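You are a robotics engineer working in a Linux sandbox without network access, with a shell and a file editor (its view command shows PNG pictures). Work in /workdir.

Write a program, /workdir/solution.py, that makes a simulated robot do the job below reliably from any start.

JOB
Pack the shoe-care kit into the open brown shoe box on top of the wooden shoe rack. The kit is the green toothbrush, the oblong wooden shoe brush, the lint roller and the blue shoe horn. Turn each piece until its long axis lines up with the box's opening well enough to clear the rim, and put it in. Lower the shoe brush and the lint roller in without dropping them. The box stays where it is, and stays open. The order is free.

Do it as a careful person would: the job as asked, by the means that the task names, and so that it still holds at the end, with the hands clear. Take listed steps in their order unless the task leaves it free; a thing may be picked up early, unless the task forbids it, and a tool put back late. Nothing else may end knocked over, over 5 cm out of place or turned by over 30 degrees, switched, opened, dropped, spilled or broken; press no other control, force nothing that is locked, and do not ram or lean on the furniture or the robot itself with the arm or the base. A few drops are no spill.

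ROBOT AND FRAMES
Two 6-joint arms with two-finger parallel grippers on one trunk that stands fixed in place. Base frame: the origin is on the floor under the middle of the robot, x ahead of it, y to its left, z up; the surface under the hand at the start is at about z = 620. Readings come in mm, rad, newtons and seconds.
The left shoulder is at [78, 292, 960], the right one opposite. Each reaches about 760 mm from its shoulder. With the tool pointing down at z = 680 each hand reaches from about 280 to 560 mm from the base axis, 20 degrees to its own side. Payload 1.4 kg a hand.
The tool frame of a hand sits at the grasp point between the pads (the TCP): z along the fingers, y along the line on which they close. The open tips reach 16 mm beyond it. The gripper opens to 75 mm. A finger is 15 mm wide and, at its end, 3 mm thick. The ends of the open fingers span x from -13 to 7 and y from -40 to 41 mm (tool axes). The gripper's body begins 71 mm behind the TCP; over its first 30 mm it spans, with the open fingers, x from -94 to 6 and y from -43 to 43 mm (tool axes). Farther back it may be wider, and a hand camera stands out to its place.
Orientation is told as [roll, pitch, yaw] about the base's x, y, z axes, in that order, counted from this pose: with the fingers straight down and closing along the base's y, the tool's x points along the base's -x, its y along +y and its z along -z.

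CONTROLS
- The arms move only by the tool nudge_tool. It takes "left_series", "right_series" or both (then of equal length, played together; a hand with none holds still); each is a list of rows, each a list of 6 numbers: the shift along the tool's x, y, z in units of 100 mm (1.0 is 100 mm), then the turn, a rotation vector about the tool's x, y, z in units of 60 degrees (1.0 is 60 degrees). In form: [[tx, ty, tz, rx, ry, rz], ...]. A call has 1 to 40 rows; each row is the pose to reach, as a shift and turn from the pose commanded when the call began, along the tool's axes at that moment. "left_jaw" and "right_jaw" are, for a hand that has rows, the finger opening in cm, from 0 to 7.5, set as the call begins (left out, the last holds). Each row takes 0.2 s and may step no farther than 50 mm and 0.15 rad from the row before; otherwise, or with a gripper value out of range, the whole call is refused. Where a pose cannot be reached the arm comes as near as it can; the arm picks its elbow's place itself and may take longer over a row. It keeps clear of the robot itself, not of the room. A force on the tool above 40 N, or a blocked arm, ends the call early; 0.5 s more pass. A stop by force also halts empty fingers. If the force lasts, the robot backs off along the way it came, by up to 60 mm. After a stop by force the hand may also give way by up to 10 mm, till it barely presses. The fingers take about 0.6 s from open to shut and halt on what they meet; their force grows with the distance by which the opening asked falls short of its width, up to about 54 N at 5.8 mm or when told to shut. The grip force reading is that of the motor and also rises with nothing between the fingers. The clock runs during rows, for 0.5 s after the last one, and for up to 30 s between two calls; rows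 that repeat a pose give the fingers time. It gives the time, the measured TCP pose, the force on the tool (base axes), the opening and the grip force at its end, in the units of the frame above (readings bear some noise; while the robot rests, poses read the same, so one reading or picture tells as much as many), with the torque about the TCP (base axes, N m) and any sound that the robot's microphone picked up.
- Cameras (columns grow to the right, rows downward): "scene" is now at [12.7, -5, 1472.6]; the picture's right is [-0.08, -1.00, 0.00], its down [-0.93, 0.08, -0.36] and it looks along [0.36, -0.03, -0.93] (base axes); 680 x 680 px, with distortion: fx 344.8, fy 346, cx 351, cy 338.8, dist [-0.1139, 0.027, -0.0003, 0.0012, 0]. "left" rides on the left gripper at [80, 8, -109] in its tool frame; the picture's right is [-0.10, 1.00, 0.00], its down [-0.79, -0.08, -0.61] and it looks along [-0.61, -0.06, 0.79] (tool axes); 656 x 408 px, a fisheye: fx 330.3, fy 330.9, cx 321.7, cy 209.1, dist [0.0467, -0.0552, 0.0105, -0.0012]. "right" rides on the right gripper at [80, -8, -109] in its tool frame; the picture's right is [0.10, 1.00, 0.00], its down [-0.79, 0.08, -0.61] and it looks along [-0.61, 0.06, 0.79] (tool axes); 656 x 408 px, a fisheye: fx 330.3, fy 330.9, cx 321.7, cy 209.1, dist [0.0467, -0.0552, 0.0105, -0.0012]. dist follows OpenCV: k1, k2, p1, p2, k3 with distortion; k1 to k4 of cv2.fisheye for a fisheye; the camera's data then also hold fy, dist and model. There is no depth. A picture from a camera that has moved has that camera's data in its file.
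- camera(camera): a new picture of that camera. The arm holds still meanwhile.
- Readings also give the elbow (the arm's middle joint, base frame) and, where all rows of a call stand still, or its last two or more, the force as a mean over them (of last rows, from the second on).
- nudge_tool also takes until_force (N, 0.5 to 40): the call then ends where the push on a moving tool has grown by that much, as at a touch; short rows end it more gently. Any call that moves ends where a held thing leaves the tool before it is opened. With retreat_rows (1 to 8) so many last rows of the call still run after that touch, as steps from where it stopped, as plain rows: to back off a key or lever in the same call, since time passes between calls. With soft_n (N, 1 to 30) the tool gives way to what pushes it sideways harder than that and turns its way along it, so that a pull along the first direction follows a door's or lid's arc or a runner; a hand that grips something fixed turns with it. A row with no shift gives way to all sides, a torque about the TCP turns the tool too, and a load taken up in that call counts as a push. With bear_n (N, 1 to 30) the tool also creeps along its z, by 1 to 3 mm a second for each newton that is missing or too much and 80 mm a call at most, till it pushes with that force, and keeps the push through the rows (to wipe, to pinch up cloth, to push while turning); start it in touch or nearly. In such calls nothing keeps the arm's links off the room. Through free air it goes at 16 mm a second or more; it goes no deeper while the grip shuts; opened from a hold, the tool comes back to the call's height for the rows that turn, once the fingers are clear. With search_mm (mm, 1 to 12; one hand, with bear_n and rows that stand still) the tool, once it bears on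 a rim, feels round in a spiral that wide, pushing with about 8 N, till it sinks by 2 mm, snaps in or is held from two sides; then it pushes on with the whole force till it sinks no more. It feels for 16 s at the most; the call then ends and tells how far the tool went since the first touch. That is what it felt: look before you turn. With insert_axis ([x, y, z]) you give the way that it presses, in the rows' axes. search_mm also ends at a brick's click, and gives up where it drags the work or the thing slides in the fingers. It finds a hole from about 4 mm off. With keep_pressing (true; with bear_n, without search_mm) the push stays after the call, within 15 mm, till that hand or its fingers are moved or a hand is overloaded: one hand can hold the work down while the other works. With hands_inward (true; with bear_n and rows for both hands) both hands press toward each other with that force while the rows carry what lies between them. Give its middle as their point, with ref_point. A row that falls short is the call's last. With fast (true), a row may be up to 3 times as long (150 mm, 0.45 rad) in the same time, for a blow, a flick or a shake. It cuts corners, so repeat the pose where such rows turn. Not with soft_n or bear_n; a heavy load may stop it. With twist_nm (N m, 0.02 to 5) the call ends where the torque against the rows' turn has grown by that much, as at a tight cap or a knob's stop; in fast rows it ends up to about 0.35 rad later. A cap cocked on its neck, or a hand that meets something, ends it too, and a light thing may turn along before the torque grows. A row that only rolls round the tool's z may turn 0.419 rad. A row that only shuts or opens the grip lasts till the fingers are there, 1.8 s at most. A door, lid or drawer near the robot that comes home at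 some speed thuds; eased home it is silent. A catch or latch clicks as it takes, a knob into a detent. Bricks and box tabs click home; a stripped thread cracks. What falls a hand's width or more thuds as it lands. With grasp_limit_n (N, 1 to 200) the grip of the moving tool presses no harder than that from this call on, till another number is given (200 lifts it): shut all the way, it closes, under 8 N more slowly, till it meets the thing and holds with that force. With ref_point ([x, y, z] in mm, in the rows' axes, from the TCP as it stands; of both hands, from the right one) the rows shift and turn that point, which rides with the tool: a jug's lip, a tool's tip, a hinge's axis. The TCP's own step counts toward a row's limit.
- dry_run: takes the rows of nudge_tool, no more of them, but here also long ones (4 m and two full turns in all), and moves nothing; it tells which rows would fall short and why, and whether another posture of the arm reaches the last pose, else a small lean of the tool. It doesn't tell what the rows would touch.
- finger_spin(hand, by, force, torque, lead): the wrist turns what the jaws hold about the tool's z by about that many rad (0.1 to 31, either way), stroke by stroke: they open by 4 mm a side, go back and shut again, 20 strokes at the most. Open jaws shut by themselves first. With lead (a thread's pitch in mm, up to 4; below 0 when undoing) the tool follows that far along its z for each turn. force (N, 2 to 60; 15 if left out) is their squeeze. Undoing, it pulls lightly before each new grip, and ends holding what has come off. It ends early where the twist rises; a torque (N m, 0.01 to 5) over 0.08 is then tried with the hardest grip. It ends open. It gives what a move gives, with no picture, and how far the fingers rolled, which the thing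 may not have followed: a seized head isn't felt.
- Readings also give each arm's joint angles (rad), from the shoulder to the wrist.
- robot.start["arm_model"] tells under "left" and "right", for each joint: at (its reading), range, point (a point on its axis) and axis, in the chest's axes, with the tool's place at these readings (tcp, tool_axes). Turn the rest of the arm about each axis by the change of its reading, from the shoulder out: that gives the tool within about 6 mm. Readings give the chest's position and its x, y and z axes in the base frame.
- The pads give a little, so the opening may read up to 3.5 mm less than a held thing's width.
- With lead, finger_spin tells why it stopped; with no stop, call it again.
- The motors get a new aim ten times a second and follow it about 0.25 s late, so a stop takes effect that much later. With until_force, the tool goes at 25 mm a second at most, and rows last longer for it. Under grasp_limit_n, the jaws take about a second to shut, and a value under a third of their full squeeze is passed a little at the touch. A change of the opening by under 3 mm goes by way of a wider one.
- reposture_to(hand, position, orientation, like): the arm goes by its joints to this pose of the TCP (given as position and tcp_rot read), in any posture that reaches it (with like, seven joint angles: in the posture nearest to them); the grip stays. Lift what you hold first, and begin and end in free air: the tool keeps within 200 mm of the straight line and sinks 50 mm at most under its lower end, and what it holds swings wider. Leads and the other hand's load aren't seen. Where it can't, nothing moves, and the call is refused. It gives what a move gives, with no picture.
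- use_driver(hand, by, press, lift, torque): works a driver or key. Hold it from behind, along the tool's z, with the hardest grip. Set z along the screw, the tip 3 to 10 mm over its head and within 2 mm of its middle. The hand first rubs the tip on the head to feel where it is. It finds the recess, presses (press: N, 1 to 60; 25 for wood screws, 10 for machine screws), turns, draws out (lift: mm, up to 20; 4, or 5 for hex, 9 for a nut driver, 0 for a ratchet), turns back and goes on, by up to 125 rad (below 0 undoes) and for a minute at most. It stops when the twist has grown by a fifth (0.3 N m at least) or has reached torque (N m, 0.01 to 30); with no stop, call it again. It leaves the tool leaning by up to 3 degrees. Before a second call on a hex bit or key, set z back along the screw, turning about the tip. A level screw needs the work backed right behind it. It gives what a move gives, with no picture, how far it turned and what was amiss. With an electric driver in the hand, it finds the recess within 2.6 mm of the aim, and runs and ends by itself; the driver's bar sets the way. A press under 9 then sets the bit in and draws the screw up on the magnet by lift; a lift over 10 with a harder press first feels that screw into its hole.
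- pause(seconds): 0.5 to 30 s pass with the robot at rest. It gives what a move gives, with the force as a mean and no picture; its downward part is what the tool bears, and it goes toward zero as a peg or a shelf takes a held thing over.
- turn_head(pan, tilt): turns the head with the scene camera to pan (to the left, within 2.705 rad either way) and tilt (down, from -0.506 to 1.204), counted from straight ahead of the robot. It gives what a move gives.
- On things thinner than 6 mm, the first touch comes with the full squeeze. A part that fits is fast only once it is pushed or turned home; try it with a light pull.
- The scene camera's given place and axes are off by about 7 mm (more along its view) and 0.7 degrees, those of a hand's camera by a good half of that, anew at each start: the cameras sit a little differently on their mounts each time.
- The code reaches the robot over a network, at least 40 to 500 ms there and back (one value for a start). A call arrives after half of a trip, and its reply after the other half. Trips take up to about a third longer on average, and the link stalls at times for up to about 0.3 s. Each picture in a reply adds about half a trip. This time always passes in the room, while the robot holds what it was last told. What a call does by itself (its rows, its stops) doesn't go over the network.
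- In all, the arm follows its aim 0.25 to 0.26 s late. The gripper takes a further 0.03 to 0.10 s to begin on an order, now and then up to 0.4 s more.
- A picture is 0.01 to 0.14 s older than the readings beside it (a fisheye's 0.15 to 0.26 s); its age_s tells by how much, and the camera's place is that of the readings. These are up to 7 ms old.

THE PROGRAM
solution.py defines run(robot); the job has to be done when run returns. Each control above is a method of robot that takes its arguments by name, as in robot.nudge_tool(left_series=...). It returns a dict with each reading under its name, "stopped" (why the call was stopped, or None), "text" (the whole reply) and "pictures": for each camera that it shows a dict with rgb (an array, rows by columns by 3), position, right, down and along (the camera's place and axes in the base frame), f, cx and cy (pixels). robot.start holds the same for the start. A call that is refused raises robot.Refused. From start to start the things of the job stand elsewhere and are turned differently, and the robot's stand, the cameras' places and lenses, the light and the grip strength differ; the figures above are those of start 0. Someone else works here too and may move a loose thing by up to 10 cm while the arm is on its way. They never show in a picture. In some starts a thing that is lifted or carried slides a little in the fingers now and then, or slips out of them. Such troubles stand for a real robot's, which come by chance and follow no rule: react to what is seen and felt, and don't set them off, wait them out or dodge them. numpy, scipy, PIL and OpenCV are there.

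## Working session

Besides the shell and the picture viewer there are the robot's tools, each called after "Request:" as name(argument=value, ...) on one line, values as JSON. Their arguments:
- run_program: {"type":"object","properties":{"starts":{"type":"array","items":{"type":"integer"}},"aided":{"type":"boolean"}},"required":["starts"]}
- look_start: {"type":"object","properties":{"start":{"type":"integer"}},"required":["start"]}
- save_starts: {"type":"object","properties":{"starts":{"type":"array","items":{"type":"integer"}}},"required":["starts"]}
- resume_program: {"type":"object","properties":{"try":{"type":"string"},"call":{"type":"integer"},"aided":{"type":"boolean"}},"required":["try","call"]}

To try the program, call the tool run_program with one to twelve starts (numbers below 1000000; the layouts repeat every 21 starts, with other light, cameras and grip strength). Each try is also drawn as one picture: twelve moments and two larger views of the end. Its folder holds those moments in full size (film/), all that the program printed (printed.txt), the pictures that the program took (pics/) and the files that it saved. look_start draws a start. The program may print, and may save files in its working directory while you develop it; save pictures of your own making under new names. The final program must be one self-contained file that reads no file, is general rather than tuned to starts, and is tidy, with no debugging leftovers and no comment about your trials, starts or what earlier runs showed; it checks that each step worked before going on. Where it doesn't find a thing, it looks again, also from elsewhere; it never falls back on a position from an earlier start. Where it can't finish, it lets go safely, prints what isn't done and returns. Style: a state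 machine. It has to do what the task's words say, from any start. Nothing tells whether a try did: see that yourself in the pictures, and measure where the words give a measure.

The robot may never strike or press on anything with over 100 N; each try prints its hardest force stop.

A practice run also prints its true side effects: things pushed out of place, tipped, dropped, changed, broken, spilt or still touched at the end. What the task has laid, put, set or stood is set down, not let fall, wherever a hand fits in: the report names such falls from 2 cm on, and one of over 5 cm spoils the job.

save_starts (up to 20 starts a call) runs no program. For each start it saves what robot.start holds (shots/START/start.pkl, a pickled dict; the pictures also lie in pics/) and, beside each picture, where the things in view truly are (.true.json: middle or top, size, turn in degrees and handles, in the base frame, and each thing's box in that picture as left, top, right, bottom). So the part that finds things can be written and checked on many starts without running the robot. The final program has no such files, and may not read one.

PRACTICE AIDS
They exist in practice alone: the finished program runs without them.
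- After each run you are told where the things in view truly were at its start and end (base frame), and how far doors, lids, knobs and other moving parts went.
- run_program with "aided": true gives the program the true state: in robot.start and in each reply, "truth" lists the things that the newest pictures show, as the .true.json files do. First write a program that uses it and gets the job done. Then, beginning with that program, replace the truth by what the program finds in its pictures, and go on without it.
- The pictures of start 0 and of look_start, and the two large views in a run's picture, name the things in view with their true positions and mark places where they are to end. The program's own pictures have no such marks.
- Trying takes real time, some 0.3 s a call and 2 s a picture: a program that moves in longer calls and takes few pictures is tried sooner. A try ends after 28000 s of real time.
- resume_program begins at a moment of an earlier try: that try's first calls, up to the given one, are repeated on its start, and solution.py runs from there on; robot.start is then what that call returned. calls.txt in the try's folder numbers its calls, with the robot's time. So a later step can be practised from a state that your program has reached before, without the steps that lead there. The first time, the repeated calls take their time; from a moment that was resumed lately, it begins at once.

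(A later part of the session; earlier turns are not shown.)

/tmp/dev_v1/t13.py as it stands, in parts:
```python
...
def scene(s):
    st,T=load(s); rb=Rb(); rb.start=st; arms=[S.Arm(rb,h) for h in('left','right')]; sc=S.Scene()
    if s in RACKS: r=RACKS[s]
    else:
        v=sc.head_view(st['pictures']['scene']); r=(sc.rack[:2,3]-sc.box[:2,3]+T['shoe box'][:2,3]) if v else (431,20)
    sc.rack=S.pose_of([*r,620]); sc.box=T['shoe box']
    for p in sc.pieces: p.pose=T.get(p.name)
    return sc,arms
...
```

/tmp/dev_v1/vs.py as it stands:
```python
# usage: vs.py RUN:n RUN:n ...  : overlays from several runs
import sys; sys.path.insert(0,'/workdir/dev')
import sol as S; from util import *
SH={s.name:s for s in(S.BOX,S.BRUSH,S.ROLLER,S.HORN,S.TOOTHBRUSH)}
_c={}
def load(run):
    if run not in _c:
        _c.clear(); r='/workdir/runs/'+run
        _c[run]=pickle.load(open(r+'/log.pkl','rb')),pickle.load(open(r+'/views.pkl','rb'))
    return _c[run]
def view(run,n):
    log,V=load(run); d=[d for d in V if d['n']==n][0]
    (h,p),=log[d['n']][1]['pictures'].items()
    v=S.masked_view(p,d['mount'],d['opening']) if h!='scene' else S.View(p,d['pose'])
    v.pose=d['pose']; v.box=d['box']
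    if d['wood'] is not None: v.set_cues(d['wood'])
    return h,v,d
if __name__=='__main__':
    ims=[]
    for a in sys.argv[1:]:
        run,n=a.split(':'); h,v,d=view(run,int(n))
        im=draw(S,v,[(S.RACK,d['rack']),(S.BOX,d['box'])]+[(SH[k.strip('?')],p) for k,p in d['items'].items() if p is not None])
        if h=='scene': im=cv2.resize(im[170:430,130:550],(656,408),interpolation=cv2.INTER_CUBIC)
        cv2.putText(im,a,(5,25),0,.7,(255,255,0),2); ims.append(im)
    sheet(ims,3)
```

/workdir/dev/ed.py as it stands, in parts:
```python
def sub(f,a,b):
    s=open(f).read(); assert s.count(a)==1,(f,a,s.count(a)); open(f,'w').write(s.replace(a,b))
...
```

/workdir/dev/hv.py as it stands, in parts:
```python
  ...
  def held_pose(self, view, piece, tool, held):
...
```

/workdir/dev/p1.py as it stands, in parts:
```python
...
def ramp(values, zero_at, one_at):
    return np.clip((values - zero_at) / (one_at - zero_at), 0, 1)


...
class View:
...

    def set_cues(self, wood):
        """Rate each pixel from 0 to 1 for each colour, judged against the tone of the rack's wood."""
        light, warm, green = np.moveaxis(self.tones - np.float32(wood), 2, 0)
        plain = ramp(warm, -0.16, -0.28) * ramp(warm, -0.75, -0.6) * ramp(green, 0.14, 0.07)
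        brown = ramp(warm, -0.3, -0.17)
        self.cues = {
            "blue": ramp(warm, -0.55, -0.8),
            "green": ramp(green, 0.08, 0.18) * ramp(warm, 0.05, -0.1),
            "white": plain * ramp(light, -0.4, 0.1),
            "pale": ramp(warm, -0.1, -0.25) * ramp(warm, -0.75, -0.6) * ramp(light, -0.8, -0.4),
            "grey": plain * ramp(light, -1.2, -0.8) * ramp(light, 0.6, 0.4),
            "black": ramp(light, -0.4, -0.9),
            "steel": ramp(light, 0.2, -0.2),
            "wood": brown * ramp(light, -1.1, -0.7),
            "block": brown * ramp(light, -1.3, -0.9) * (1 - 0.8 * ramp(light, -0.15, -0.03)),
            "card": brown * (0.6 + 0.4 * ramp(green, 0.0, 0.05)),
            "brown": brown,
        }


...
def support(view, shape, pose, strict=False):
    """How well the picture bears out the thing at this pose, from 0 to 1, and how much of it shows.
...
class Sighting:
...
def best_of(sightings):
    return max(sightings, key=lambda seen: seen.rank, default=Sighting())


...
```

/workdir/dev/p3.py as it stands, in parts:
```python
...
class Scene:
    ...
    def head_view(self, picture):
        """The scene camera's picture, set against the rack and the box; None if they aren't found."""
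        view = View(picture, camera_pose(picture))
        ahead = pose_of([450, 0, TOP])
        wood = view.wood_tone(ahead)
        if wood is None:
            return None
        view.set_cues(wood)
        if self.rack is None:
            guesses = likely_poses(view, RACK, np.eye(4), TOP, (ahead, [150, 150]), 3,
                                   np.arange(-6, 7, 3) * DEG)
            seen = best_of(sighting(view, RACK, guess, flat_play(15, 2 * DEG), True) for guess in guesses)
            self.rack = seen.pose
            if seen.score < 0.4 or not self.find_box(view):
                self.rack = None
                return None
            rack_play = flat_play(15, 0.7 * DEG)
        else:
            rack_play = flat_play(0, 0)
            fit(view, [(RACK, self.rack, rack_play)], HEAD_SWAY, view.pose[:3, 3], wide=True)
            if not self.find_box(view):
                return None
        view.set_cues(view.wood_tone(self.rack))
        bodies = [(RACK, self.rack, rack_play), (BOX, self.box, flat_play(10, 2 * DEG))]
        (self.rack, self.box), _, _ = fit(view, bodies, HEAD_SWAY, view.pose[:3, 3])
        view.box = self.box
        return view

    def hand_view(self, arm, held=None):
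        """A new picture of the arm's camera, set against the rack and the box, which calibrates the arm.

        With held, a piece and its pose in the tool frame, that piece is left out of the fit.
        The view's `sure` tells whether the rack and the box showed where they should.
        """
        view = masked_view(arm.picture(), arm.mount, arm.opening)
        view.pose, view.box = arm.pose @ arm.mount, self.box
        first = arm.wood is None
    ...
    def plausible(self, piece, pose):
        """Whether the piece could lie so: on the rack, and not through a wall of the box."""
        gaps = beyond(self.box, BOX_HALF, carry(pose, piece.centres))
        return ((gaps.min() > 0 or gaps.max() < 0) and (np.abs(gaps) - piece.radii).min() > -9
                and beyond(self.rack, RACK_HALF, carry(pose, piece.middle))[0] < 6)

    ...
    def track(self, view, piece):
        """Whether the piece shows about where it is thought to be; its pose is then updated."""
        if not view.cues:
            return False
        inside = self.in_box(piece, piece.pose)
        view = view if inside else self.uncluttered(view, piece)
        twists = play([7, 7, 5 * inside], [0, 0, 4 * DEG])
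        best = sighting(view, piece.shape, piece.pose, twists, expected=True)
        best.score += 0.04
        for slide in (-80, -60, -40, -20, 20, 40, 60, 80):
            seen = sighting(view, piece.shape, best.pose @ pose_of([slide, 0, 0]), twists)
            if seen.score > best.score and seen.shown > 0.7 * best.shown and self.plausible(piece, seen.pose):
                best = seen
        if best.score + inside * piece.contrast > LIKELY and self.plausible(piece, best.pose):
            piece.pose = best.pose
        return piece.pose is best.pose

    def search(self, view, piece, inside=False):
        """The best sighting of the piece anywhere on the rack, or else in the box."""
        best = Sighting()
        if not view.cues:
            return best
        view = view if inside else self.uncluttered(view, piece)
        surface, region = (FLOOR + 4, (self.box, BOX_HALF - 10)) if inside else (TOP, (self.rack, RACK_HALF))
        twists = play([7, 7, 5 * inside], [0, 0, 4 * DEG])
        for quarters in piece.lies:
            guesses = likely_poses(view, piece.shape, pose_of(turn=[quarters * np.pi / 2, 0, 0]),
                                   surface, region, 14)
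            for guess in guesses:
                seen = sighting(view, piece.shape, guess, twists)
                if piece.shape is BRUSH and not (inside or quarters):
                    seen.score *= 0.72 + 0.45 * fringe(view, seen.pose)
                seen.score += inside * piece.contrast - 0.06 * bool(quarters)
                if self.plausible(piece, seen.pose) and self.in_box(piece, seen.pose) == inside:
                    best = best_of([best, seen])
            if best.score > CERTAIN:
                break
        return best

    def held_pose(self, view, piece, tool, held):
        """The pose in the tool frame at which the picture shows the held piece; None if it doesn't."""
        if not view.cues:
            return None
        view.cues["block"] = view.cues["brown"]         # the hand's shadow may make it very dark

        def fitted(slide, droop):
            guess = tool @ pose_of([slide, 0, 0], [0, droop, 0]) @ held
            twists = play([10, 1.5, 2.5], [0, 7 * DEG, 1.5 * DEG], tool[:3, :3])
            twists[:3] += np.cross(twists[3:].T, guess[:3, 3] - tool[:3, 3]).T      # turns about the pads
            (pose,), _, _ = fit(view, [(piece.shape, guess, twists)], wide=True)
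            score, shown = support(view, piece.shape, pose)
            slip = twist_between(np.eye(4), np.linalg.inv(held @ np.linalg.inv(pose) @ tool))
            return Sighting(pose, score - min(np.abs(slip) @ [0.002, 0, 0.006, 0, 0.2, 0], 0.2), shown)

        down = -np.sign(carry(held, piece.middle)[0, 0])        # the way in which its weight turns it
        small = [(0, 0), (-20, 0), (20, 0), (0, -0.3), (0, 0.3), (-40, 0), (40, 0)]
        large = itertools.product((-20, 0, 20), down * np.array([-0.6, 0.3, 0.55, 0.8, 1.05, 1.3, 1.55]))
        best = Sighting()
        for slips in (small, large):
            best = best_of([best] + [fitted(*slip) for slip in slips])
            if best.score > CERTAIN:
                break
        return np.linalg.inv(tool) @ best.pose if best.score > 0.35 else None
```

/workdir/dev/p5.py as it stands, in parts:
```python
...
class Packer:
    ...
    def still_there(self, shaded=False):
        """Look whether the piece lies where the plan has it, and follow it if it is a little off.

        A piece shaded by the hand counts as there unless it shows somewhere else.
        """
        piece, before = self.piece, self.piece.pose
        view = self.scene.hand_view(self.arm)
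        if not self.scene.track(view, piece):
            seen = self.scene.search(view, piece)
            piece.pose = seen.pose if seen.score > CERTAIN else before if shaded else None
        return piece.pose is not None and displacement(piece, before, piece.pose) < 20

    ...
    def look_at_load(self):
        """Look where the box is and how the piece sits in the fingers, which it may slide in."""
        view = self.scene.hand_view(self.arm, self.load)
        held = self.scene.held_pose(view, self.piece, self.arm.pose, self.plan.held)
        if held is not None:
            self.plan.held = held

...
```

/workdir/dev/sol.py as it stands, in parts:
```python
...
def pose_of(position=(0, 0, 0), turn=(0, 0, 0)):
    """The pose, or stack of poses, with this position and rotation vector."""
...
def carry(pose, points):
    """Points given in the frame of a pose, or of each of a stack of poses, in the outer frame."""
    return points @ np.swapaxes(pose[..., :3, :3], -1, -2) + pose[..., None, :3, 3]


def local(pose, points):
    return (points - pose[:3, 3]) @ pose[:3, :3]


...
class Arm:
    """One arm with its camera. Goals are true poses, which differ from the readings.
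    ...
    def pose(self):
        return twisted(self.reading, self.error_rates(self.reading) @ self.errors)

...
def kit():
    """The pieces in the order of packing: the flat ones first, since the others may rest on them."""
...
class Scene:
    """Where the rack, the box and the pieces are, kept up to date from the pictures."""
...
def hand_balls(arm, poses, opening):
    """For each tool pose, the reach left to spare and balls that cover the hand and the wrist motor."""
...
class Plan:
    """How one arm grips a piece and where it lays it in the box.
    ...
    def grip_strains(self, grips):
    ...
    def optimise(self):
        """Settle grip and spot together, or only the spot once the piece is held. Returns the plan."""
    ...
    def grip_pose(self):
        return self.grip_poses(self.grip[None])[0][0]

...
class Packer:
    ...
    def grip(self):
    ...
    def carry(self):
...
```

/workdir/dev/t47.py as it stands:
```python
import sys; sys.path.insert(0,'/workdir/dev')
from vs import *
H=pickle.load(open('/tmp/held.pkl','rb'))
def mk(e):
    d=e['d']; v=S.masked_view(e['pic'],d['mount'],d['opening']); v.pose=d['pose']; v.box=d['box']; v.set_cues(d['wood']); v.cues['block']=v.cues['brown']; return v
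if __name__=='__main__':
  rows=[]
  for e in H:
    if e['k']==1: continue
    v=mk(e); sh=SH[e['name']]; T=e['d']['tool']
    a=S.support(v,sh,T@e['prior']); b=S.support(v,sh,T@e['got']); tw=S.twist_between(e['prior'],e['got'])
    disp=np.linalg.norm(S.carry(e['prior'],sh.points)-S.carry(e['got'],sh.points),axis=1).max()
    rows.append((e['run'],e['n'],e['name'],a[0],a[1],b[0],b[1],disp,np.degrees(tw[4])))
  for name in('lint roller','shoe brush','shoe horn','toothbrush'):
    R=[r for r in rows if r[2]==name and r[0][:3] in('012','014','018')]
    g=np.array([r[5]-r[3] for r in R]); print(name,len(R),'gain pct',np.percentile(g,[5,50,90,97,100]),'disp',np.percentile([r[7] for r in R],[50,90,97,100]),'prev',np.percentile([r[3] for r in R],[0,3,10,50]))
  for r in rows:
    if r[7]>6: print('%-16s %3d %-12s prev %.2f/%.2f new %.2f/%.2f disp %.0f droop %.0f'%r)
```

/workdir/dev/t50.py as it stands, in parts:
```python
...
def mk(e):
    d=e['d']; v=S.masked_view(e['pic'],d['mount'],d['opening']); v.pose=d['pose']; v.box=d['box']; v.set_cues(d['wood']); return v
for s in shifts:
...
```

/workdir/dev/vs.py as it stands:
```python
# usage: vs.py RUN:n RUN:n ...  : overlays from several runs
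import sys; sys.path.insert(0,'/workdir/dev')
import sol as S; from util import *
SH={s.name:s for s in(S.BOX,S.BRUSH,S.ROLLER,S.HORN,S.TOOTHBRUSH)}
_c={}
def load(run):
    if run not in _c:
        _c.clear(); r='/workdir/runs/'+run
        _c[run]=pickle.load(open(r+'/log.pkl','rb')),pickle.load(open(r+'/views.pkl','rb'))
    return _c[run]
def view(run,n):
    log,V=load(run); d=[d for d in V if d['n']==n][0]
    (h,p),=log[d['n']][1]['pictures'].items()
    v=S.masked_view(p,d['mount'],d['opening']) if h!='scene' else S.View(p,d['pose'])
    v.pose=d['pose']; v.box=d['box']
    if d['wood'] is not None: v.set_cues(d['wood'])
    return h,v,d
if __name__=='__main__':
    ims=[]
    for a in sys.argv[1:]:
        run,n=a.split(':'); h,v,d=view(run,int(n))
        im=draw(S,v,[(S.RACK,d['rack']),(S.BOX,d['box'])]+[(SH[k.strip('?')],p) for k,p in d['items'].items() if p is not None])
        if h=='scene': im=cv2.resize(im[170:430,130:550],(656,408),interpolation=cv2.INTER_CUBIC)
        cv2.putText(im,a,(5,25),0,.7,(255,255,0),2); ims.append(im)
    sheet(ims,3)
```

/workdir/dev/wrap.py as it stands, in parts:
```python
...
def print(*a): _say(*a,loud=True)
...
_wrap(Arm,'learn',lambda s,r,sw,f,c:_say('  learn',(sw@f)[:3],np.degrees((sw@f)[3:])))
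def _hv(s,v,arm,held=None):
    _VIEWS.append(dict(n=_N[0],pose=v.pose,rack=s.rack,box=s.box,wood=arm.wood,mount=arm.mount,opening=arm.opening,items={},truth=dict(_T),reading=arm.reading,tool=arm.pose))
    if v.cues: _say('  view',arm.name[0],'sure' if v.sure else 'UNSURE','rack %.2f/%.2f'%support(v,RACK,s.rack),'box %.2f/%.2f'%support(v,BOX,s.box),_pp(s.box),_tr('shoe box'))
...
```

```bash
cd /workdir/dev && cat ed.py && cp -r /workdir/dev /tmp/dev_before_019 && python - <<'E'
from ed import sub
sub('p1.py','''    def set_cues(self, wood):
        """Rate each pixel from 0 to 1 for each colour, judged against the tone of the rack's wood."""
''','''    def set_cues(self, wood, shaded=False):
        """Rate each pixel from 0 to 1 for each colour, judged against the tone of the rack's wood.

        Shaded by the hand, the shoe brush's block may be as dark as its bristles.
        """
''')
sub('p1.py','''        brown = ramp(warm, -0.3, -0.17)
''','''        brown = ramp(warm, -0.3, -0.17)
        dusky = ramp(light, -1.3, -0.9) * (1 - 0.8 * ramp(light, -0.15, -0.03))
''')
sub('p1.py','''            "block": brown * ramp(light, -1.3, -0.9) * (1 - 0.8 * ramp(light, -0.15, -0.03)),
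''','''            "block": brown if shaded else brown * dusky,
''')
sub('p3.py','''    def hand_view(self, arm, held=None):''','''    def hand_view(self, arm, held=None, shaded=False):''')
sub('p3.py','''        view.set_cues(wood)
        clear =''','''        view.set_cues(wood, shaded)
        clear =''')
sub('p3.py','''            if seen.score > best.score and seen.shown > 0.7 * best.shown and self.plausible(piece, seen.pose):
                best = seen
''','''            if seen.score > best.score and seen.shown > 0.7 * best.shown and self.plausible(piece, seen.pose):
                best = best_of([best, seen])
''')
sub('p3.py','''        """The pose in the tool frame at which the picture shows the held piece; None if it doesn't."""
        if not view.cues:
            return None
        view.cues["block"] = view.cues["brown"]         # the hand's shadow may make it very dark
''','''        """The pose in the tool frame at which the picture shows the held piece; None if it doesn't.

        The last pose stands unless another is borne out clearly better, and not just by hiding more.
        """
        unmoved = Sighting(tool @ held, *support(view, piece.shape, tool @ held))
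        unmoved.score += 0.05
''')
sub('p3.py','''            return Sighting(pose, score - min(np.abs(slip) @ [0.002, 0, 0.006, 0, 0.2, 0], 0.2), shown)
''','''            doubt = np.abs(slip) @ [0.002, 0, 0.006, 0, 0.2, 0] + 0.5 * max(unmoved.shown - shown, 0)
            return Sighting(pose, score - min(doubt, 0.2), shown)
''')
sub('p3.py','''        best = Sighting()
        for slips in (small, large):''','''        best = unmoved
        for slips in (small, large):''')
sub('p5.py','''        view = self.scene.hand_view(self.arm)
        if not self.scene.track(view, piece):
            seen = self.scene.search(view, piece)
''','''        view = self.scene.hand_view(self.arm, shaded=shaded)
        if not self.scene.track(view, piece):
            seen = self.scene.search(view, piece)
''')
sub('p5.py','''self.scene.hand_view(self.arm, self.load)''','''self.scene.hand_view(self.arm, self.load, shaded=True)''')
sub('wrap.py','def _hv(s,v,arm,held=None):','def _hv(s,v,arm,held=None,shaded=False):')
E
./build.sh && sed -i "s/v.set_cues(d\['wood'\]); return v/v.set_cues(d['wood'],e['k']==3); return v/" t50.py
(python t48.py base roller,horn | tail -32) > /tmp/o1.txt 2>&1 &
(python t48.py base brush; python t50.py base "shoe brush" 0 | grep -v moved) > /tmp/o2.txt 2>&1; wait; cat /tmp/o1.txt /tmp/o2.txt
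```

```text
def sub(f,a,b):
    s=open(f).read(); assert s.count(a)==1,(f,a,s.count(a)); open(f,'w').write(s.replace(a,b))
def between(f,a,b,new):
    s=open(f).read(); i=s.index(a); j=s.index(b,i) if b else len(s); open(f,'w').write(s[:i]+new+s[j:])
1730 ../solution.py
shoe horn 163 later steps [0.   0.   0.   4.61] along [ 2.37  4.71 11.96] z [-1.51 -0.42  1.2   3.34  4.77] none 0
lint roller 162 later steps [0.   3.66 5.73 7.53] along [2.05 4.64 7.37] z [-5.68  0.3   3.2   5.2   7.46] none 0
010_start1 90 3 lint roller step 0 [-4.  0.  7.]  droop 7
010_start5 87 1 lint roller step 20 [-1. -2.  7.]  droop -5
010_start5 89 2 lint roller step 0 [-5. -0.  7.]  droop -5
013_start24 137 2 lint roller step 37 [-8.  1.  7.]  droop -14
013_start24 145 3 lint roller step 0 [-7. -2.  7.]  droop -14
013_start34 68 1 shoe horn step 0 [  7. -17. 159.] NONE droop 0
013_start34 70 2 shoe horn step 0 [-134. -214.  164.] NONE droop 0
013_start34 77 3 shoe horn step 0 [-133. -205.   62.] NONE droop 0
015_start44 119 2 lint roller step 230 [-9. -7.  9.]  droop 90
015_start44 124 3 lint roller step 0 [-4. -5.  9.]  droop 90
015_start44 126 4 lint roller step 0 [-8. -5. 10.]  droop 90
015_start44 131 5 lint roller step 0 [-8. -4.  9.]  droop 90
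015_start44 133 6 lint roller step 0 [-9. -4.  9.]  droop 90
015_start44 139 7 lint roller step 0 [-17.  -8.   8.]  droop 90
015_start44 141 8 lint roller step 0 [-10.  -3.  10.]  droop 90
015_start44 146 9 lint roller step 0 [-8. -4. 10.]  droop 90
015_start48 133 2 lint roller step 0 [-10.  -2.   7.]  droop 1
toothbrush 165 later steps [0.   0.   6.58 7.37] along [1.92 4.93 8.04] z [-0.97  0.18  2.18  4.49  6.23] none 0
shoe brush 165 later steps [0.   0.   3.63 9.47] along [2.13 4.15 5.58] z [-0.96 -0.11  2.42  4.6   5.99] none 0
013_start26 147 1 toothbrush step 10 [-2. -4.  8.]  droop 5
013_start26 149 2 toothbrush step 0 [-2. -2.  9.]  droop 5
013_start26 158 3 toothbrush step 0 [-2. -2.  8.]  droop 5
013_start27 145 1 toothbrush step 6 [-2. -1.  7.]  droop 2
013_start27 147 2 toothbrush step 0 [-2. -0.  9.]  droop 2
013_start27 156 3 toothbrush step 0 [-2.  1.  7.]  droop 2
base shift 0 158 lost 0 wrong 0 pct [0.98 3.21 5.48]
```

```bash
cd /workdir/dev && cat > t51.py <<'E'
# synthetic slides: start from a wrong last pose and see how well the true one is recovered
import sys; sys.path.insert(0,'/workdir/dev')
from t47 import *
P={p.name:p for p in S.kit()}
for name in sys.argv[1].split(','):
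  E=[e for e in H if e['k']==2 and name==e['name'] and e['run'][:3] in('012','014','018')][::2]
  V=[mk(e) for e in E]
  refs=[S.Scene.held_pose(None,v,P[name],e['d']['tool'],e['prior']) for e,v in zip(E,V)]
  for slide,droop in[(12,0),(-12,0),(25,0),(-25,0),(0,10),(0,-10),(0,20),(0,-20)]:
    r=[]
    for e,v,ref in zip(E,V,refs):
        q=S.Scene.held_pose(None,v,P[name],e['d']['tool'],S.pose_of([slide,0,0],[0,np.radians(droop),0])@ref)
        r.append(999 if q is None else np.linalg.norm(S.carry(q,P[name].centres)-S.carry(ref,P[name].centres),axis=1).max())
    print(name,slide,droop,len(r),np.percentile(r,[50,80,100]).round())
E
python t51.py "lint roller,toothbrush" > /tmp/o1.txt 2>&1 & python t51.py "shoe brush,shoe horn" > /tmp/o2.txt 2>&1; wait; cat /tmp/o1.txt /tmp/o2.txt
```

```text
lint roller 12 0 17 [1. 3. 3.]
lint roller -12 0 17 [1. 3. 8.]
lint roller 25 0 17 [1. 3. 9.]
lint roller -25 0 17 [1. 3. 8.]
lint roller 0 10 17 [ 2.  3. 18.]
lint roller 0 -10 17 [ 2.  3. 24.]
lint roller 0 20 17 [ 2.  3. 55.]
lint roller 0 -20 17 [ 1.  3. 40.]
toothbrush 12 0 17 [3. 4. 5.]
toothbrush -12 0 17 [2. 3. 5.]
toothbrush 25 0 17 [3. 4. 6.]
toothbrush -25 0 17 [3. 4. 5.]
toothbrush 0 10 17 [ 5. 20. 22.]
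toothbrush 0 -10 17 [2. 4. 5.]
toothbrush 0 20 17 [ 3.  5. 48.]
toothbrush 0 -20 17 [3. 3. 6.]
shoe brush 12 0 17 [ 2. 11. 12.]
shoe brush -12 0 17 [ 2.  3. 12.]
shoe brush 25 0 17 [ 2.  3. 25.]
shoe brush -25 0 17 [ 2.  5. 59.]
shoe brush 0 10 17 [ 2.  7. 15.]
shoe brush 0 -10 17 [ 2.  2. 22.]
shoe brush 0 20 17 [ 2.  8. 31.]
shoe brush 0 -20 17 [ 2.  3. 11.]
shoe horn 12 0 17 [ 2.  5. 16.]
shoe horn -12 0 17 [ 3.  9. 12.]
shoe horn 25 0 17 [ 3.  5. 16.]
shoe horn -25 0 17 [ 3.  5. 11.]
shoe horn 0 10 17 [ 4. 10. 13.]
shoe horn 0 -10 17 [ 3. 10. 24.]
shoe horn 0 20 17 [ 5.  8. 17.]
shoe horn 0 -20 17 [ 4. 17. 23.]
```

Request:
run_program(starts=[2110,2112,2113,2114,2115,2116,2117,2118,2119,2120,31337,612345])

```text
start 2110: the program ran to its end; ended at 262 s after 207 calls; force stops 0; side effects: none; picture: runs/019_start2110/film.png
truly, at the start (base frame, mm): shoe brush middle [407.0, 234.0, 641.0], turned 54.0 degrees; shoe box middle [480.0, -30.0, 678.0], turned -90.0 degrees; lint roller middle [513.0, 255.0, 646.0], turned -90.0 degrees; shoe horn middle [531.0, -326.0, 628.0], turned 172.0 degrees; toothbrush middle [470.0, -330.0, 628.0], turned -90.0 degrees
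truly, at the end (base frame, mm): shoe brush middle [453.0, -81.0, 654.0], turned 71.0 degrees; shoe box middle [482.0, -28.0, 678.0], turned -90.0 degrees; lint roller middle [521.0, -51.0, 650.0], turned -84.0 degrees; shoe horn middle [468.0, -67.0, 632.0], turned -154.0 degrees; toothbrush middle [539.0, -22.0, 632.0], turned 105.0 degrees; bunch of keys middle [392.0, 690.0, 803.0], turned -60.0 degrees; right low cupboard door middle [231.0, 712.0, 640.0], turned to 0.0 degrees (shut 0.0, open 108.0)
truly, parts that move: right low cupboard door turns from 0 (shut) to 108 (open) degrees: 0 at the start, 0 to 0 on the way, 0 at the end
The kit is packed.
surv choo | horn OK |brush OK |oller OK |brush OK insp calls 207 t 261.6 real 368

start 2112: the program ran to its end; ended at 289 s after 220 calls; force stops 0; side effects: none; picture: runs/019_start2112/film.png
truly, at the start (base frame, mm): shoe brush middle [399.0, 308.0, 641.0], turned -97.0 degrees; shoe box middle [454.0, 12.0, 678.0], turned 0.0 degrees; lint roller middle [547.0, 304.0, 646.0], turned -49.0 degrees; shoe horn middle [544.0, -263.0, 628.0], turned 170.0 degrees; toothbrush middle [349.0, -254.0, 628.0], turned 103.0 degrees
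truly, at the end (base frame, mm): shoe brush middle [466.0, 31.0, 651.0], turned 179.0 degrees; shoe box middle [453.0, 9.0, 678.0], turned 1.0 degrees; lint roller middle [478.0, -25.0, 650.0], turned -5.0 degrees; shoe horn middle [413.0, 32.0, 632.0], turned -110.0 degrees; toothbrush middle [432.0, 78.0, 632.0], turned 172.0 degrees; bunch of keys middle [392.0, 740.0, 803.0], turned -60.0 degrees
The kit is packed.
surv choo | horn desc back choo | horn OK |brush OK |oller OK |brush OK insp calls 220 t 288.9 real 407

start 2113: the program ran to its end; ended at 255 s after 204 calls; force stops 0; side effects: none; picture: runs/019_start2113/film.png
truly, at the start (base frame, mm): shoe brush middle [366.0, 377.0, 641.0], turned 76.0 degrees; shoe box middle [426.0, 55.0, 678.0], turned 3.0 degrees; lint roller middle [496.0, 339.0, 646.0], turned -99.0 degrees; shoe horn middle [335.0, -205.0, 628.0], turned 25.0 degrees; toothbrush middle [498.0, -150.0, 628.0], turned 42.0 degrees
truly, at the end (base frame, mm): shoe brush middle [458.0, 19.0, 645.0], turned 15.0 degrees; shoe box middle [427.0, 52.0, 678.0], turned 3.0 degrees; lint roller middle [424.0, 72.0, 654.0], turned -163.0 degrees; shoe horn middle [448.0, 93.0, 636.0], turned -85.0 degrees; toothbrush middle [472.0, 67.0, 632.0], turned 19.0 degrees; bunch of keys middle [342.0, 790.0, 803.0], turned -60.0 degrees
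The kit is packed.
surv choo | horn OK |brush OK |oller OK |brush OK insp calls 204 t 254.6 real 429

start 2114: the program ran to its end; ended at 358 s after 219 calls; force stops 0; side effects: none; picture: runs/019_start2114/film.png
truly, at the start (base frame, mm): shoe brush middle [351.0, 198.0, 641.0], turned -112.0 degrees; shoe box middle [435.0, -14.0, 678.0], turned -6.0 degrees; lint roller middle [501.0, 236.0, 646.0], turned -80.0 degrees; shoe horn middle [359.0, -273.0, 628.0], turned -17.0 degrees; toothbrush middle [516.0, -229.0, 628.0], turned 60.0 degrees
truly, at the end (base frame, mm): shoe brush middle [451.0, 36.0, 648.0], turned -12.0 degrees; shoe box middle [434.0, -18.0, 678.0], turned -6.0 degrees; lint roller middle [435.0, -44.0, 650.0], turned -21.0 degrees; shoe horn middle [415.0, 14.0, 635.0], turned 77.0 degrees; toothbrush middle [465.0, -87.0, 632.0], turned -15.0 degrees; bunch of keys middle [342.0, 740.0, 803.0], turned -60.0 degrees
The kit is packed.
surv choo | horn OK |brush OK |oller OK |brush desc back choo |brush OK insp calls 219 t 357.2 real 523

start 2115: the program ran to its end; ended at 321 s after 217 calls; force stops 0; side effects: none; picture: runs/019_start2115/film.png
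truly, at the start (base frame, mm): shoe brush middle [313.0, 308.0, 641.0], turned 94.0 degrees; shoe box middle [416.0, 13.0, 678.0], turned -5.0 degrees; lint roller middle [463.0, 305.0, 646.0], turned -90.0 degrees; shoe horn middle [346.0, -277.0, 628.0], turned 169.0 degrees; toothbrush middle [515.0, -222.0, 628.0], turned 97.0 degrees
truly, at the end (base frame, mm): shoe brush middle [447.0, 27.0, 651.0], turned -16.0 degrees; shoe box middle [416.0, 9.0, 678.0], turned -5.0 degrees; lint roller middle [418.0, -39.0, 650.0], turned -175.0 degrees; shoe horn middle [426.0, -4.0, 634.0], turned -119.0 degrees; toothbrush middle [429.0, 56.0, 632.0], turned -6.0 degrees
The kit is packed.
surv choo | horn OK |brush desc back choo |brush OK |oller OK |brush OK insp calls 217 t 320.1 real 451

start 2116: the program ran to its end; ended at 266 s after 200 calls; force stops 0; side effects: none; picture: runs/019_start2116/film.png
truly, at the start (base frame, mm): shoe brush middle [410.0, 308.0, 641.0], turned -90.0 degrees; shoe box middle [430.0, 69.0, 678.0], turned -90.0 degrees; lint roller middle [524.0, 359.0, 646.0], turned -115.0 degrees; shoe horn middle [389.0, -196.0, 628.0], turned 159.0 degrees; toothbrush middle [523.0, -238.0, 628.0], turned -118.0 degrees
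truly, at the end (base frame, mm): shoe brush middle [487.0, 86.0, 653.0], turned 83.0 degrees; shoe box middle [430.0, 72.0, 678.0], turned -90.0 degrees; lint roller middle [407.0, 73.0, 650.0], turned 88.0 degrees; shoe horn middle [471.0, 90.0, 633.0], turned -180.0 degrees; toothbrush middle [380.0, 105.0, 632.0], turned -81.0 degrees; bunch of keys middle [342.0, 790.0, 803.0], turned -60.0 degrees
The kit is packed.
surv choo | horn OK |brush OK |oller OK |brush OK insp calls 200 t 265.8 real 431

start 2117: the program ran to its end; ended at 302 s after 202 calls; force stops 0; side effects: none; picture: runs/019_start2117/film.png
truly, at the start (base frame, mm): shoe brush middle [349.0, 266.0, 641.0], turned 134.0 degrees; shoe box middle [411.0, -48.0, 678.0], turned -25.0 degrees; lint roller middle [463.0, 255.0, 646.0], turned -90.0 degrees; shoe horn middle [372.0, -317.0, 628.0], turned 170.0 degrees; toothbrush middle [481.0, -329.0, 628.0], turned 70.0 degrees
truly, at the end (base frame, mm): shoe brush middle [376.0, -86.0, 648.0], turned 141.0 degrees; shoe box middle [414.0, -47.0, 678.0], turned -25.0 degrees; lint roller middle [431.0, -31.0, 650.0], turned 134.0 degrees; shoe horn middle [424.0, -90.0, 636.0], turned -128.0 degrees; toothbrush middle [419.0, 20.0, 632.0], turned 139.0 degrees; bunch of keys middle [342.0, 690.0, 803.0], turned -60.0 degrees
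The kit is packed.
surv choo | horn OK |brush OK |oller OK |brush OK insp calls 202 t 301.2 real 422

start 2118: the program ran to its end; ended at 239 s after 166 calls; force stops 0; side effects: none; picture: runs/019_start2118/film.png
truly, at the start (base frame, mm): shoe brush middle [410.0, 258.0, 641.0], turned -90.0 degrees; shoe box middle [430.0, 19.0, 678.0], turned -90.0 degrees; lint roller middle [463.0, 305.0, 646.0], turned -90.0 degrees; shoe horn middle [495.0, -253.0, 628.0], turned 0.0 degrees; toothbrush middle [384.0, -246.0, 628.0], turned -81.0 degrees; bunch of keys middle [342.0, 740.0, 803.0], turned -60.0 degrees
truly, at the end (base frame, mm): shoe brush middle [411.0, 42.0, 652.0], turned 94.0 degrees; shoe box middle [428.0, 19.0, 678.0], turned -90.0 degrees; lint roller middle [480.0, 36.0, 650.0], turned 82.0 degrees; shoe horn middle [561.0, -230.0, 628.0], turned -1.0 degrees; toothbrush middle [466.0, -15.0, 632.0], turned 105.0 degrees; bunch of keys middle [342.0, 740.0, 803.0], turned -60.0 degrees
There is no safe way to pack: shoe horn.
Not packed: shoe horn.
surv choo | horn desc back choo |brush OK |oller OK |brush OK insp calls 166 t 238.6 real 315

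start 2119: the program ran to its end; ended at 280 s after 217 calls; force stops 0; side effects: none; picture: runs/019_start2119/film.png
truly, at the start (base frame, mm): shoe brush middle [332.0, 296.0, 641.0], turned 123.0 degrees; shoe box middle [404.0, 42.0, 678.0], turned -171.0 degrees; lint roller middle [463.0, 305.0, 646.0], turned -90.0 degrees; shoe horn middle [330.0, -279.0, 628.0], turned -161.0 degrees; toothbrush middle [451.0, -280.0, 628.0], turned -88.0 degrees
truly, at the end (base frame, mm): shoe brush middle [385.0, 17.0, 652.0], turned -175.0 degrees; shoe box middle [404.0, 45.0, 678.0], turned -171.0 degrees; lint roller middle [412.0, 82.0, 655.0], turned 15.0 degrees; shoe horn middle [366.0, 77.0, 635.0], turned 81.0 degrees; toothbrush middle [417.0, 7.0, 632.0], turned 9.0 degrees; bunch of keys middle [342.0, 740.0, 803.0], turned -60.0 degrees
The kit is packed.
surv choo | horn OK |brush OK |oller OK |brush desc back choo |brush OK insp calls 217 t 279.4 real 409

start 2120: the program ran to its end; ended at 290 s after 199 calls; force stops 0; side effects: none; picture: runs/019_start2120/film.png
truly, at the start (base frame, mm): shoe brush middle [376.0, 314.0, 641.0], turned 123.0 degrees; shoe box middle [430.0, 20.0, 678.0], turned -90.0 degrees; lint roller middle [504.0, 318.0, 646.0], turned 91.0 degrees; shoe horn middle [395.0, -233.0, 628.0], turned 180.0 degrees; toothbrush middle [491.0, -279.0, 628.0], turned -60.0 degrees
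truly, at the end (base frame, mm): shoe brush middle [406.0, 18.0, 651.0], turned 91.0 degrees; shoe box middle [428.0, 19.0, 678.0], turned -90.0 degrees; lint roller middle [462.0, 22.0, 656.0], turned 86.0 degrees; shoe horn middle [463.0, -15.0, 632.0], turned 10.0 degrees; toothbrush middle [385.0, 46.0, 632.0], turned 91.0 degrees; bunch of keys middle [342.0, 740.0, 803.0], turned -60.0 degrees
The kit is packed.
surv choo | horn OK |brush OK |oller OK |brush OK insp calls 199 t 289.2 real 452

start 31337: the program ran to its end; ended at 343 s after 221 calls; force stops 0; side effects: none; picture: runs/019_start31337/film.png
truly, at the start (base frame, mm): shoe brush middle [351.0, 296.0, 641.0], turned 94.0 degrees; shoe box middle [432.0, -14.0, 678.0], turned -1.0 degrees; lint roller middle [463.0, 305.0, 646.0], turned -90.0 degrees; shoe horn middle [346.0, -254.0, 628.0], turned 16.0 degrees; toothbrush middle [489.0, -294.0, 628.0], turned -78.0 degrees
truly, at the end (base frame, mm): shoe brush middle [386.0, 10.0, 651.0], turned 179.0 degrees; shoe box middle [430.0, -12.0, 678.0], turned -1.0 degrees; lint roller middle [472.0, -16.0, 655.0], turned 26.0 degrees; shoe horn middle [406.0, -41.0, 634.0], turned 104.0 degrees; toothbrush middle [397.0, 38.0, 632.0], turned 170.0 degrees; bunch of keys middle [342.0, 740.0, 803.0], turned -60.0 degrees
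The kit is packed.
surv choo | horn OK |brush OK |oller desc back choo sear choo |oller OK |brush OK insp calls 221 t 342.4 real 499

start 612345: the program ran to its end; ended at 256 s after 204 calls; force stops 0; side effects: none; picture: runs/019_start612345/film.png
truly, at the start (base frame, mm): shoe brush middle [370.0, 328.0, 641.0], turned -82.0 degrees; shoe box middle [430.0, 20.0, 678.0], turned -90.0 degrees; lint roller middle [463.0, 305.0, 646.0], turned -90.0 degrees; shoe horn middle [324.0, -257.0, 628.0], turned -5.0 degrees; toothbrush middle [509.0, -284.0, 628.0], turned -131.0 degrees
truly, at the end (base frame, mm): shoe brush middle [452.0, 62.0, 649.0], turned -90.0 degrees; shoe box middle [427.0, 20.0, 678.0], turned -90.0 degrees; lint roller middle [379.0, 26.0, 650.0], turned -100.0 degrees; shoe horn middle [415.0, 32.0, 633.0], turned 25.0 degrees; toothbrush middle [485.0, 54.0, 632.0], turned -96.0 degrees; bunch of keys middle [342.0, 740.0, 803.0], turned -60.0 degrees
The kit is packed.
surv choo | horn OK |brush OK |oller OK |brush OK insp calls 204 t 256.0 real 371
```

```bash
cd /workdir && grep -v "learn\|jaw" runs/019_start2118/trace.txt | cut -c1-190 | head -45;  grep -v "learn\|jaw" runs/019_start2118/trace.txt | cut -c1-190 | tail -16
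```

```text
[0 t0] SURVEY 
[1 t1]   move l 1 [280 410 960   0   0   0] ok err [-0.1 -0.4  1.1] sag [ 0.1  0.4 -1.1] w 75.1
[2 t4]   move r 1 [ 280 -410  960    0    0    0] ok err [-1.1 -1.7 -2.4] sag [1.1 1.7 2.4] w 75.1
[4 t5]   head rack [438  38 620   0] 0.78 box [438  36 620  89] 0.74 
[4 t5]   search shoe horn  [ 502 -231  628   90] 0.93/0.94 
[4 t5]   search toothbrush  [ 391 -227  628  -82] 0.83/0.95 
[4 t5]   search lint roller  [475 325 646 -89] 0.76/0.86 
[4 t5]   search shoe brush  [414 276 641  87] 0.98/0.63 
[6 t11]   move l 2 [313 268 950   0   0   0] ok err [-1.3 -0.5 -2. ] sag [1.4 0.9 0.9] w 75.1
[7 t11]   view l sure rack 0.72/0.66 box 0.69/0.90 [437  36 620  89] 
[7 t11]   track lint roller True [473 322 646 -89] 0.68/1.00 
[7 t11]   track shoe brush True [418 276 641  90] 0.83/1.00 
[9 t14]   move l 2 [280 410 960   0   0   0] ok err [-1.5  0.7  0.4] sag [2.7 0.2 0.5] w 75.1
[10 t16]   move r 1 [ 313 -192  950    0    0    0] ok err [1.  2.6 2.2] sag [ 0.1 -0.9  0.2] w 75.1
[11 t16]   view r sure rack 0.70/0.74 box 0.70/0.92 [435  35 620  90] 
[11 t16]   track shoe horn True [ 499 -238  628   90] 0.88/0.76 
[11 t16]   track toothbrush True [ 388 -230  628  -82] 0.86/1.00 
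[11 t16] CHOOSE 
[11 t16] APPROACH shoe horn r lane 0 strain 0.51 grip [-34.   5.  -5.  12.] spot [-25.  22. -13.  -1.  -1.]
[13 t23]   move r 1 [ 494 -267  792   -6   -5  -90] ok err [ 0.3 -0.2  0.2] sag [-0.2 -0.7  0. ] w 75.1
[14 t23]   view r sure rack 0.83/0.29 box 0.00/0.00 [435  35 620  90] 
[14 t23]   track shoe horn True [ 499 -232  628   90] 0.91/0.69 
[14 t23] DESCEND shoe horn r lane 0 strain 0.46 grip [-38.   5.  -5.  12.] spot [-28.  26. -21.  -1.  -0.]
[16 t26]   move r 1 [ 494 -265  792   -5   -5  -90] ok err [-2.1 -0.  -1.9] sag [ 1.9 -0.8  2.1] w 69.9
[22 t33]   feel [ 494 -265  683   -5   -5  -90] ok err [3.1 0.5 2.2] w 69.9
[23 t33]   view r sure rack 0.71/0.23 box 0.00/0.00 [435  35 620  90] 
[23 t33]   track shoe horn False [ 499 -232  628   90] 0.02/0.73 
[23 t33]   search shoe horn  [ 566 -208  628   88] 0.88/0.63 
[23 t33] BACK_OFF 
[25 t37]   move r 1 [ 497 -263  701   -5   -6  -90] ok err [ 0.8 -0.3  0.3] sag [ 1.2 -0.5  1.7] w 69.9
[26 t39]   move r 1 [ 498 -263  802   -5   -6  -91] ok err [ 1.1 -0.3  0.3] sag [ 0.1 -0.2  1.4] w 69.9
[28 t40]   view r sure rack 0.76/0.29 box 0.00/0.00 [435  35 620  90] 
[28 t40]   track shoe horn True [ 567 -208  628   88] 0.80/0.57 
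[28 t40] CHOOSE 
[28 t40] APPROACH toothbrush r lane 0 strain 0.27 grip [-25.   1.  12.  12.] spot [-32. -45.   3. -16.  -0.]
[30 t47]   move r 1 [ 384 -217  792   12    0  -82] ok err [-0.4 -0.5 -0.1] sag [0.4 0.4 1.4] w 75.1
[31 t47]   view r sure rack 0.70/0.28 box 0.68/0.36 [435  37 620  90] 
[31 t47]   track toothbrush True [ 387 -229  628  -82] 0.86/1.00 
[31 t47] DESCEND toothbrush r lane 0 strain 0.26 grip [-24.   1.  12.  12.] spot [-33. -46.   8. -13.  -0.]
[33 t50]   move r 1 [ 384 -216  792   12    1  -82] ok err [ 0.5 -0.7  1.3] sag [-0.   1.2  0.1] w 38.0
[39 t57]   feel [ 384 -216  681   12    1  -82] ok err [ 0.6  0.3 -0.1] w 38.0
[40 t57]   view r sure rack 0.65/0.23 box 0.70/0.16 [435  37 620  90] 
[40 t57]   track toothbrush True [ 387 -228  628  -82] 0.82/1.00 
[41 t58]   move r 1 [ 384 -215  676   12    1  -82] ok err [ 1.6  0.2 -0.2] sag [-1.6  1.   0.2] w 38.0
[44 t62]   feel [ 384 -209  647   12    1  -82] ok err [-1.3  0.9 -0.2] w 38.0
[157 t224] RELEASE shoe brush l lane 0 strain 0.02 grip [-2.  1.  7. 12.] spot [29. 15.  4.  0. -0.]
[160 t228]   move l 1 [421  61 687   7   0 -87] ok err [-3.8  3.7 -2.2] sag [ 3.2 -1.7  3.9] w 63.2
[161 t230]   move l 1 [417  65 802   8   1 -87] ok err [ 1.7 -1.9  1.6] sag [1.5 0.2 2.3] w 63.2
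[161 t230] CONFIRM 
[163 t232]   view l sure rack 0.81/0.10 box 0.63/0.27 [434  36 620  90] 
[163 t232]   track shoe brush True [415  63 660 -86] 0.93/1.00 
[163 t232] CHOOSE 
[163 t232] There is no safe way to pack: shoe horn.
[163 t232] INSPECT 
[164 t238]   move l 1 [280 410 960   0   0   0] ok err [0.6 0.  4.3] sag [ 0.9  0.2 -2. ] w 75.1
[166 t239]   head rack [438  38 620   0] 0.76 box [435  35 620  89] 0.76 
[166 t239]   search toothbrush  [ 298 -341  628   90] 0.11/1.00 
[166 t239]   search lint roller  [481 403 646  35] 0.21/1.00 
[166 t239]   search shoe brush  [293  27 641  89] 0.44/1.00 
[166 t239] Not packed: shoe horn.
[166 t239] surv choo | horn desc back choo |brush OK |oller OK |brush OK insp calls 166 t 238.6 real 315
```

View /workdir/runs/019_start2118/film.png

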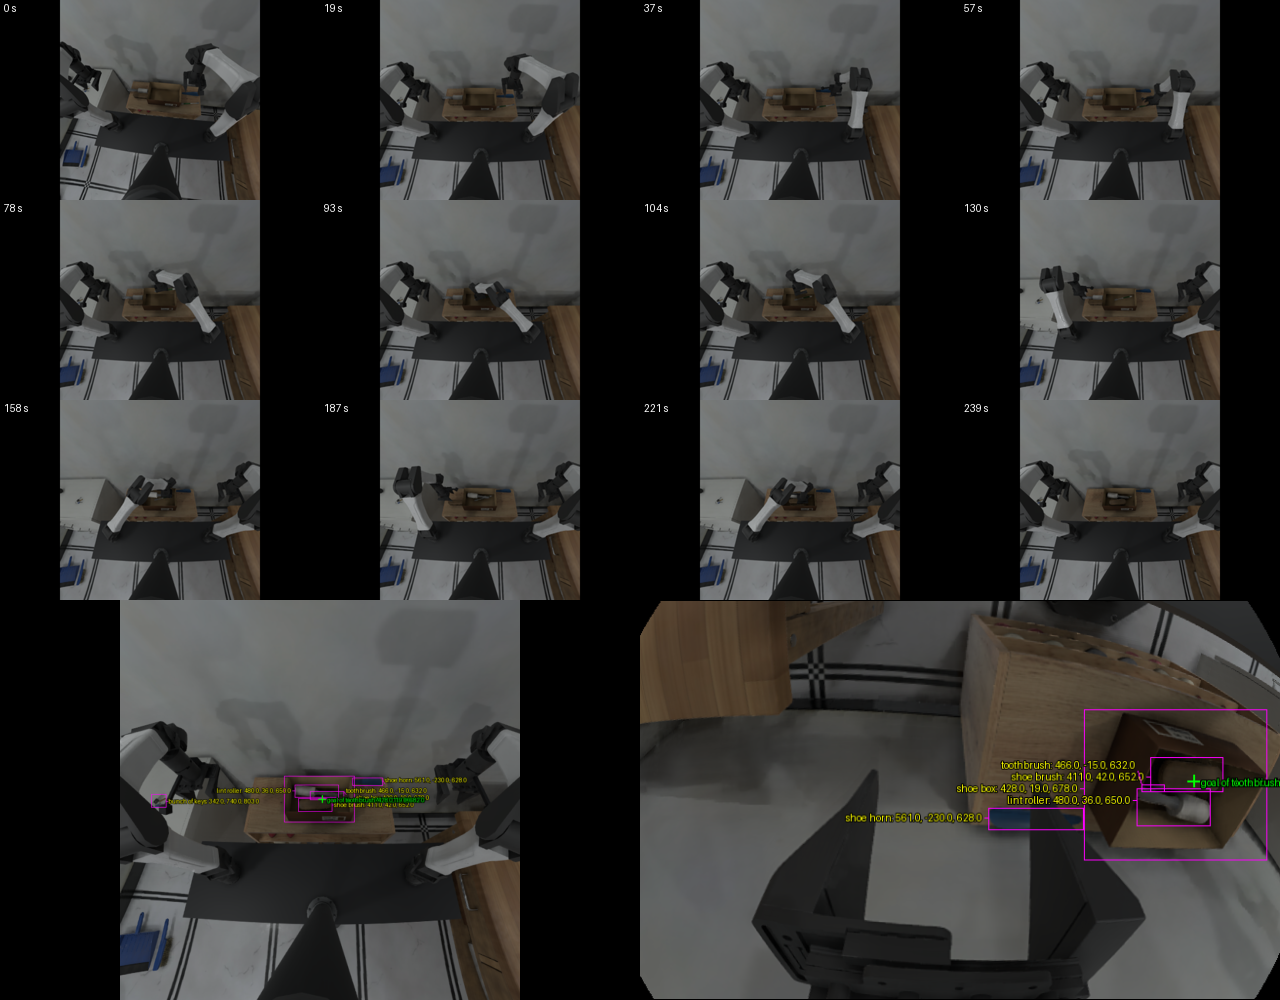

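```bash
cd /workdir/dev && grep -l "plan_for\|plan_in_lane" t*.py; cat t38.py | head -60; cat > t52.py <<'E'
import sys; sys.path.insert(0,'/workdir/dev')
from vs import *
log,V=load('019_start2118'); st=log[0][1]
class R: start=st
arms=[S.Arm(R,'left'),S.Arm(R,'right')]
d=[d for d in V if d['n']==28][0]
sc=S.Scene(); sc.rack,sc.box=d['rack'],d['box']; P=sc.pieces[0]; P.pose=d['items']['shoe horn']
print(S.local(sc.rack,P.pose[:3,3]))
for flip in(0,1):
  for end in (0,1):
    pl=S.Plan(sc,arms[1],P,0,flip,end).optimise()
    s,_,_=pl.grip_strains(pl.grip[None]); print(flip,end,'%.2f'%pl.strain,np.r_[pl.grip[0],np.degrees(pl.grip[1:3]),pl.grip[3]].round(),np.array(s).ravel())
    sp,balls=S.hand_balls(arms[1],pl.grip_pose[None],pl.grip_opening)
    x=S.local(sc.rack,balls[0][0])[:,0]+balls[1]; o=np.argsort(-x)[:5]; print('   ',o,x[o]-161,balls[0][0][o,2]-620,len(x))
E
python t52.py
```

```text
t13.py
t29.py
t30.py
import re,sys,time; from t26 import *
P={p.name:p for p in S.kit()}
ims=[]
for a in sys.argv[1:]:
    run,n=a.split(':'); o=[o for o in H if o['run']==run and o['n']==int(n)][0]
    v=mk(o); piece=P[o['name']]; d=o['d']; tool=d['tool']
    line=[l for l in open('/workdir/runs/%s/trace.txt'%o['run']) if l.startswith('[%d '%o['n']) and ' held ' in l][0]
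    x,b=re.search(r'change \[(.*?)\] \[(.*?)\]',line).groups(); ch=np.r_[np.array(x.split(),float),np.radians(np.array(b.split(),float))]
    est=np.linalg.inv(tool)@d['items'][o['name']]; held=S.twisted(est,-ch)
    r=S.Scene().held_pose(v,piece,tool,held); r=held if r is None else r
    print(a,'prior',held[:3,3].round(),'new',r[:3,3].round(),np.degrees(S.twist_between(held,r)[3:]).round(),'prior score %.2f/%.2f'%S.support(v,piece.shape,tool@held))
    im=draw(S,v,[(piece.shape,tool@r)]); cv2.putText(im,a,(5,25),0,.7,(255,255,0),2); ims.append(im)
sheet(ims,3)
[ 129.74 -244.96    8.  ]
0 0 2.02 [-60. -14. -10.  12.] [0.04 0.31 1.15 0.22 0.   2.02 0.  ]
    [53 52 54 51 47] [28.57 28.5  23.22 23.06 15.59] [180.19 190.37 190.37 214.97 214.97] 55
0 1 2.03 [-65. -14.  -8.  12.] [0.04 0.38 1.15 0.17 0.   2.03 0.  ]
    [52 53 51 54 50] [28.78 28.71 23.48 23.31 15.92] [189.21 179.01 213.83 189.21 238.45] 55
1 0 2.00 [-65.  14. -11.  11.] [0.11 0.38 1.15 0.24 0.   2.   0.18]
    [53 52 54 51 47] [28.12 26.95 24.53 21.71 18.28] [176.87 187.15 187.15 211.94 211.94] 55
1 1 2.01 [-63.  14.  -8.   8.] [0.48 0.35 1.15 0.17 0.   2.01 0.  ]
    [53 52 54 51 47] [28.32 26.66 25.09 21.08 18.87] [176.57 186.82 186.82 211.58 211.58] 55
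```

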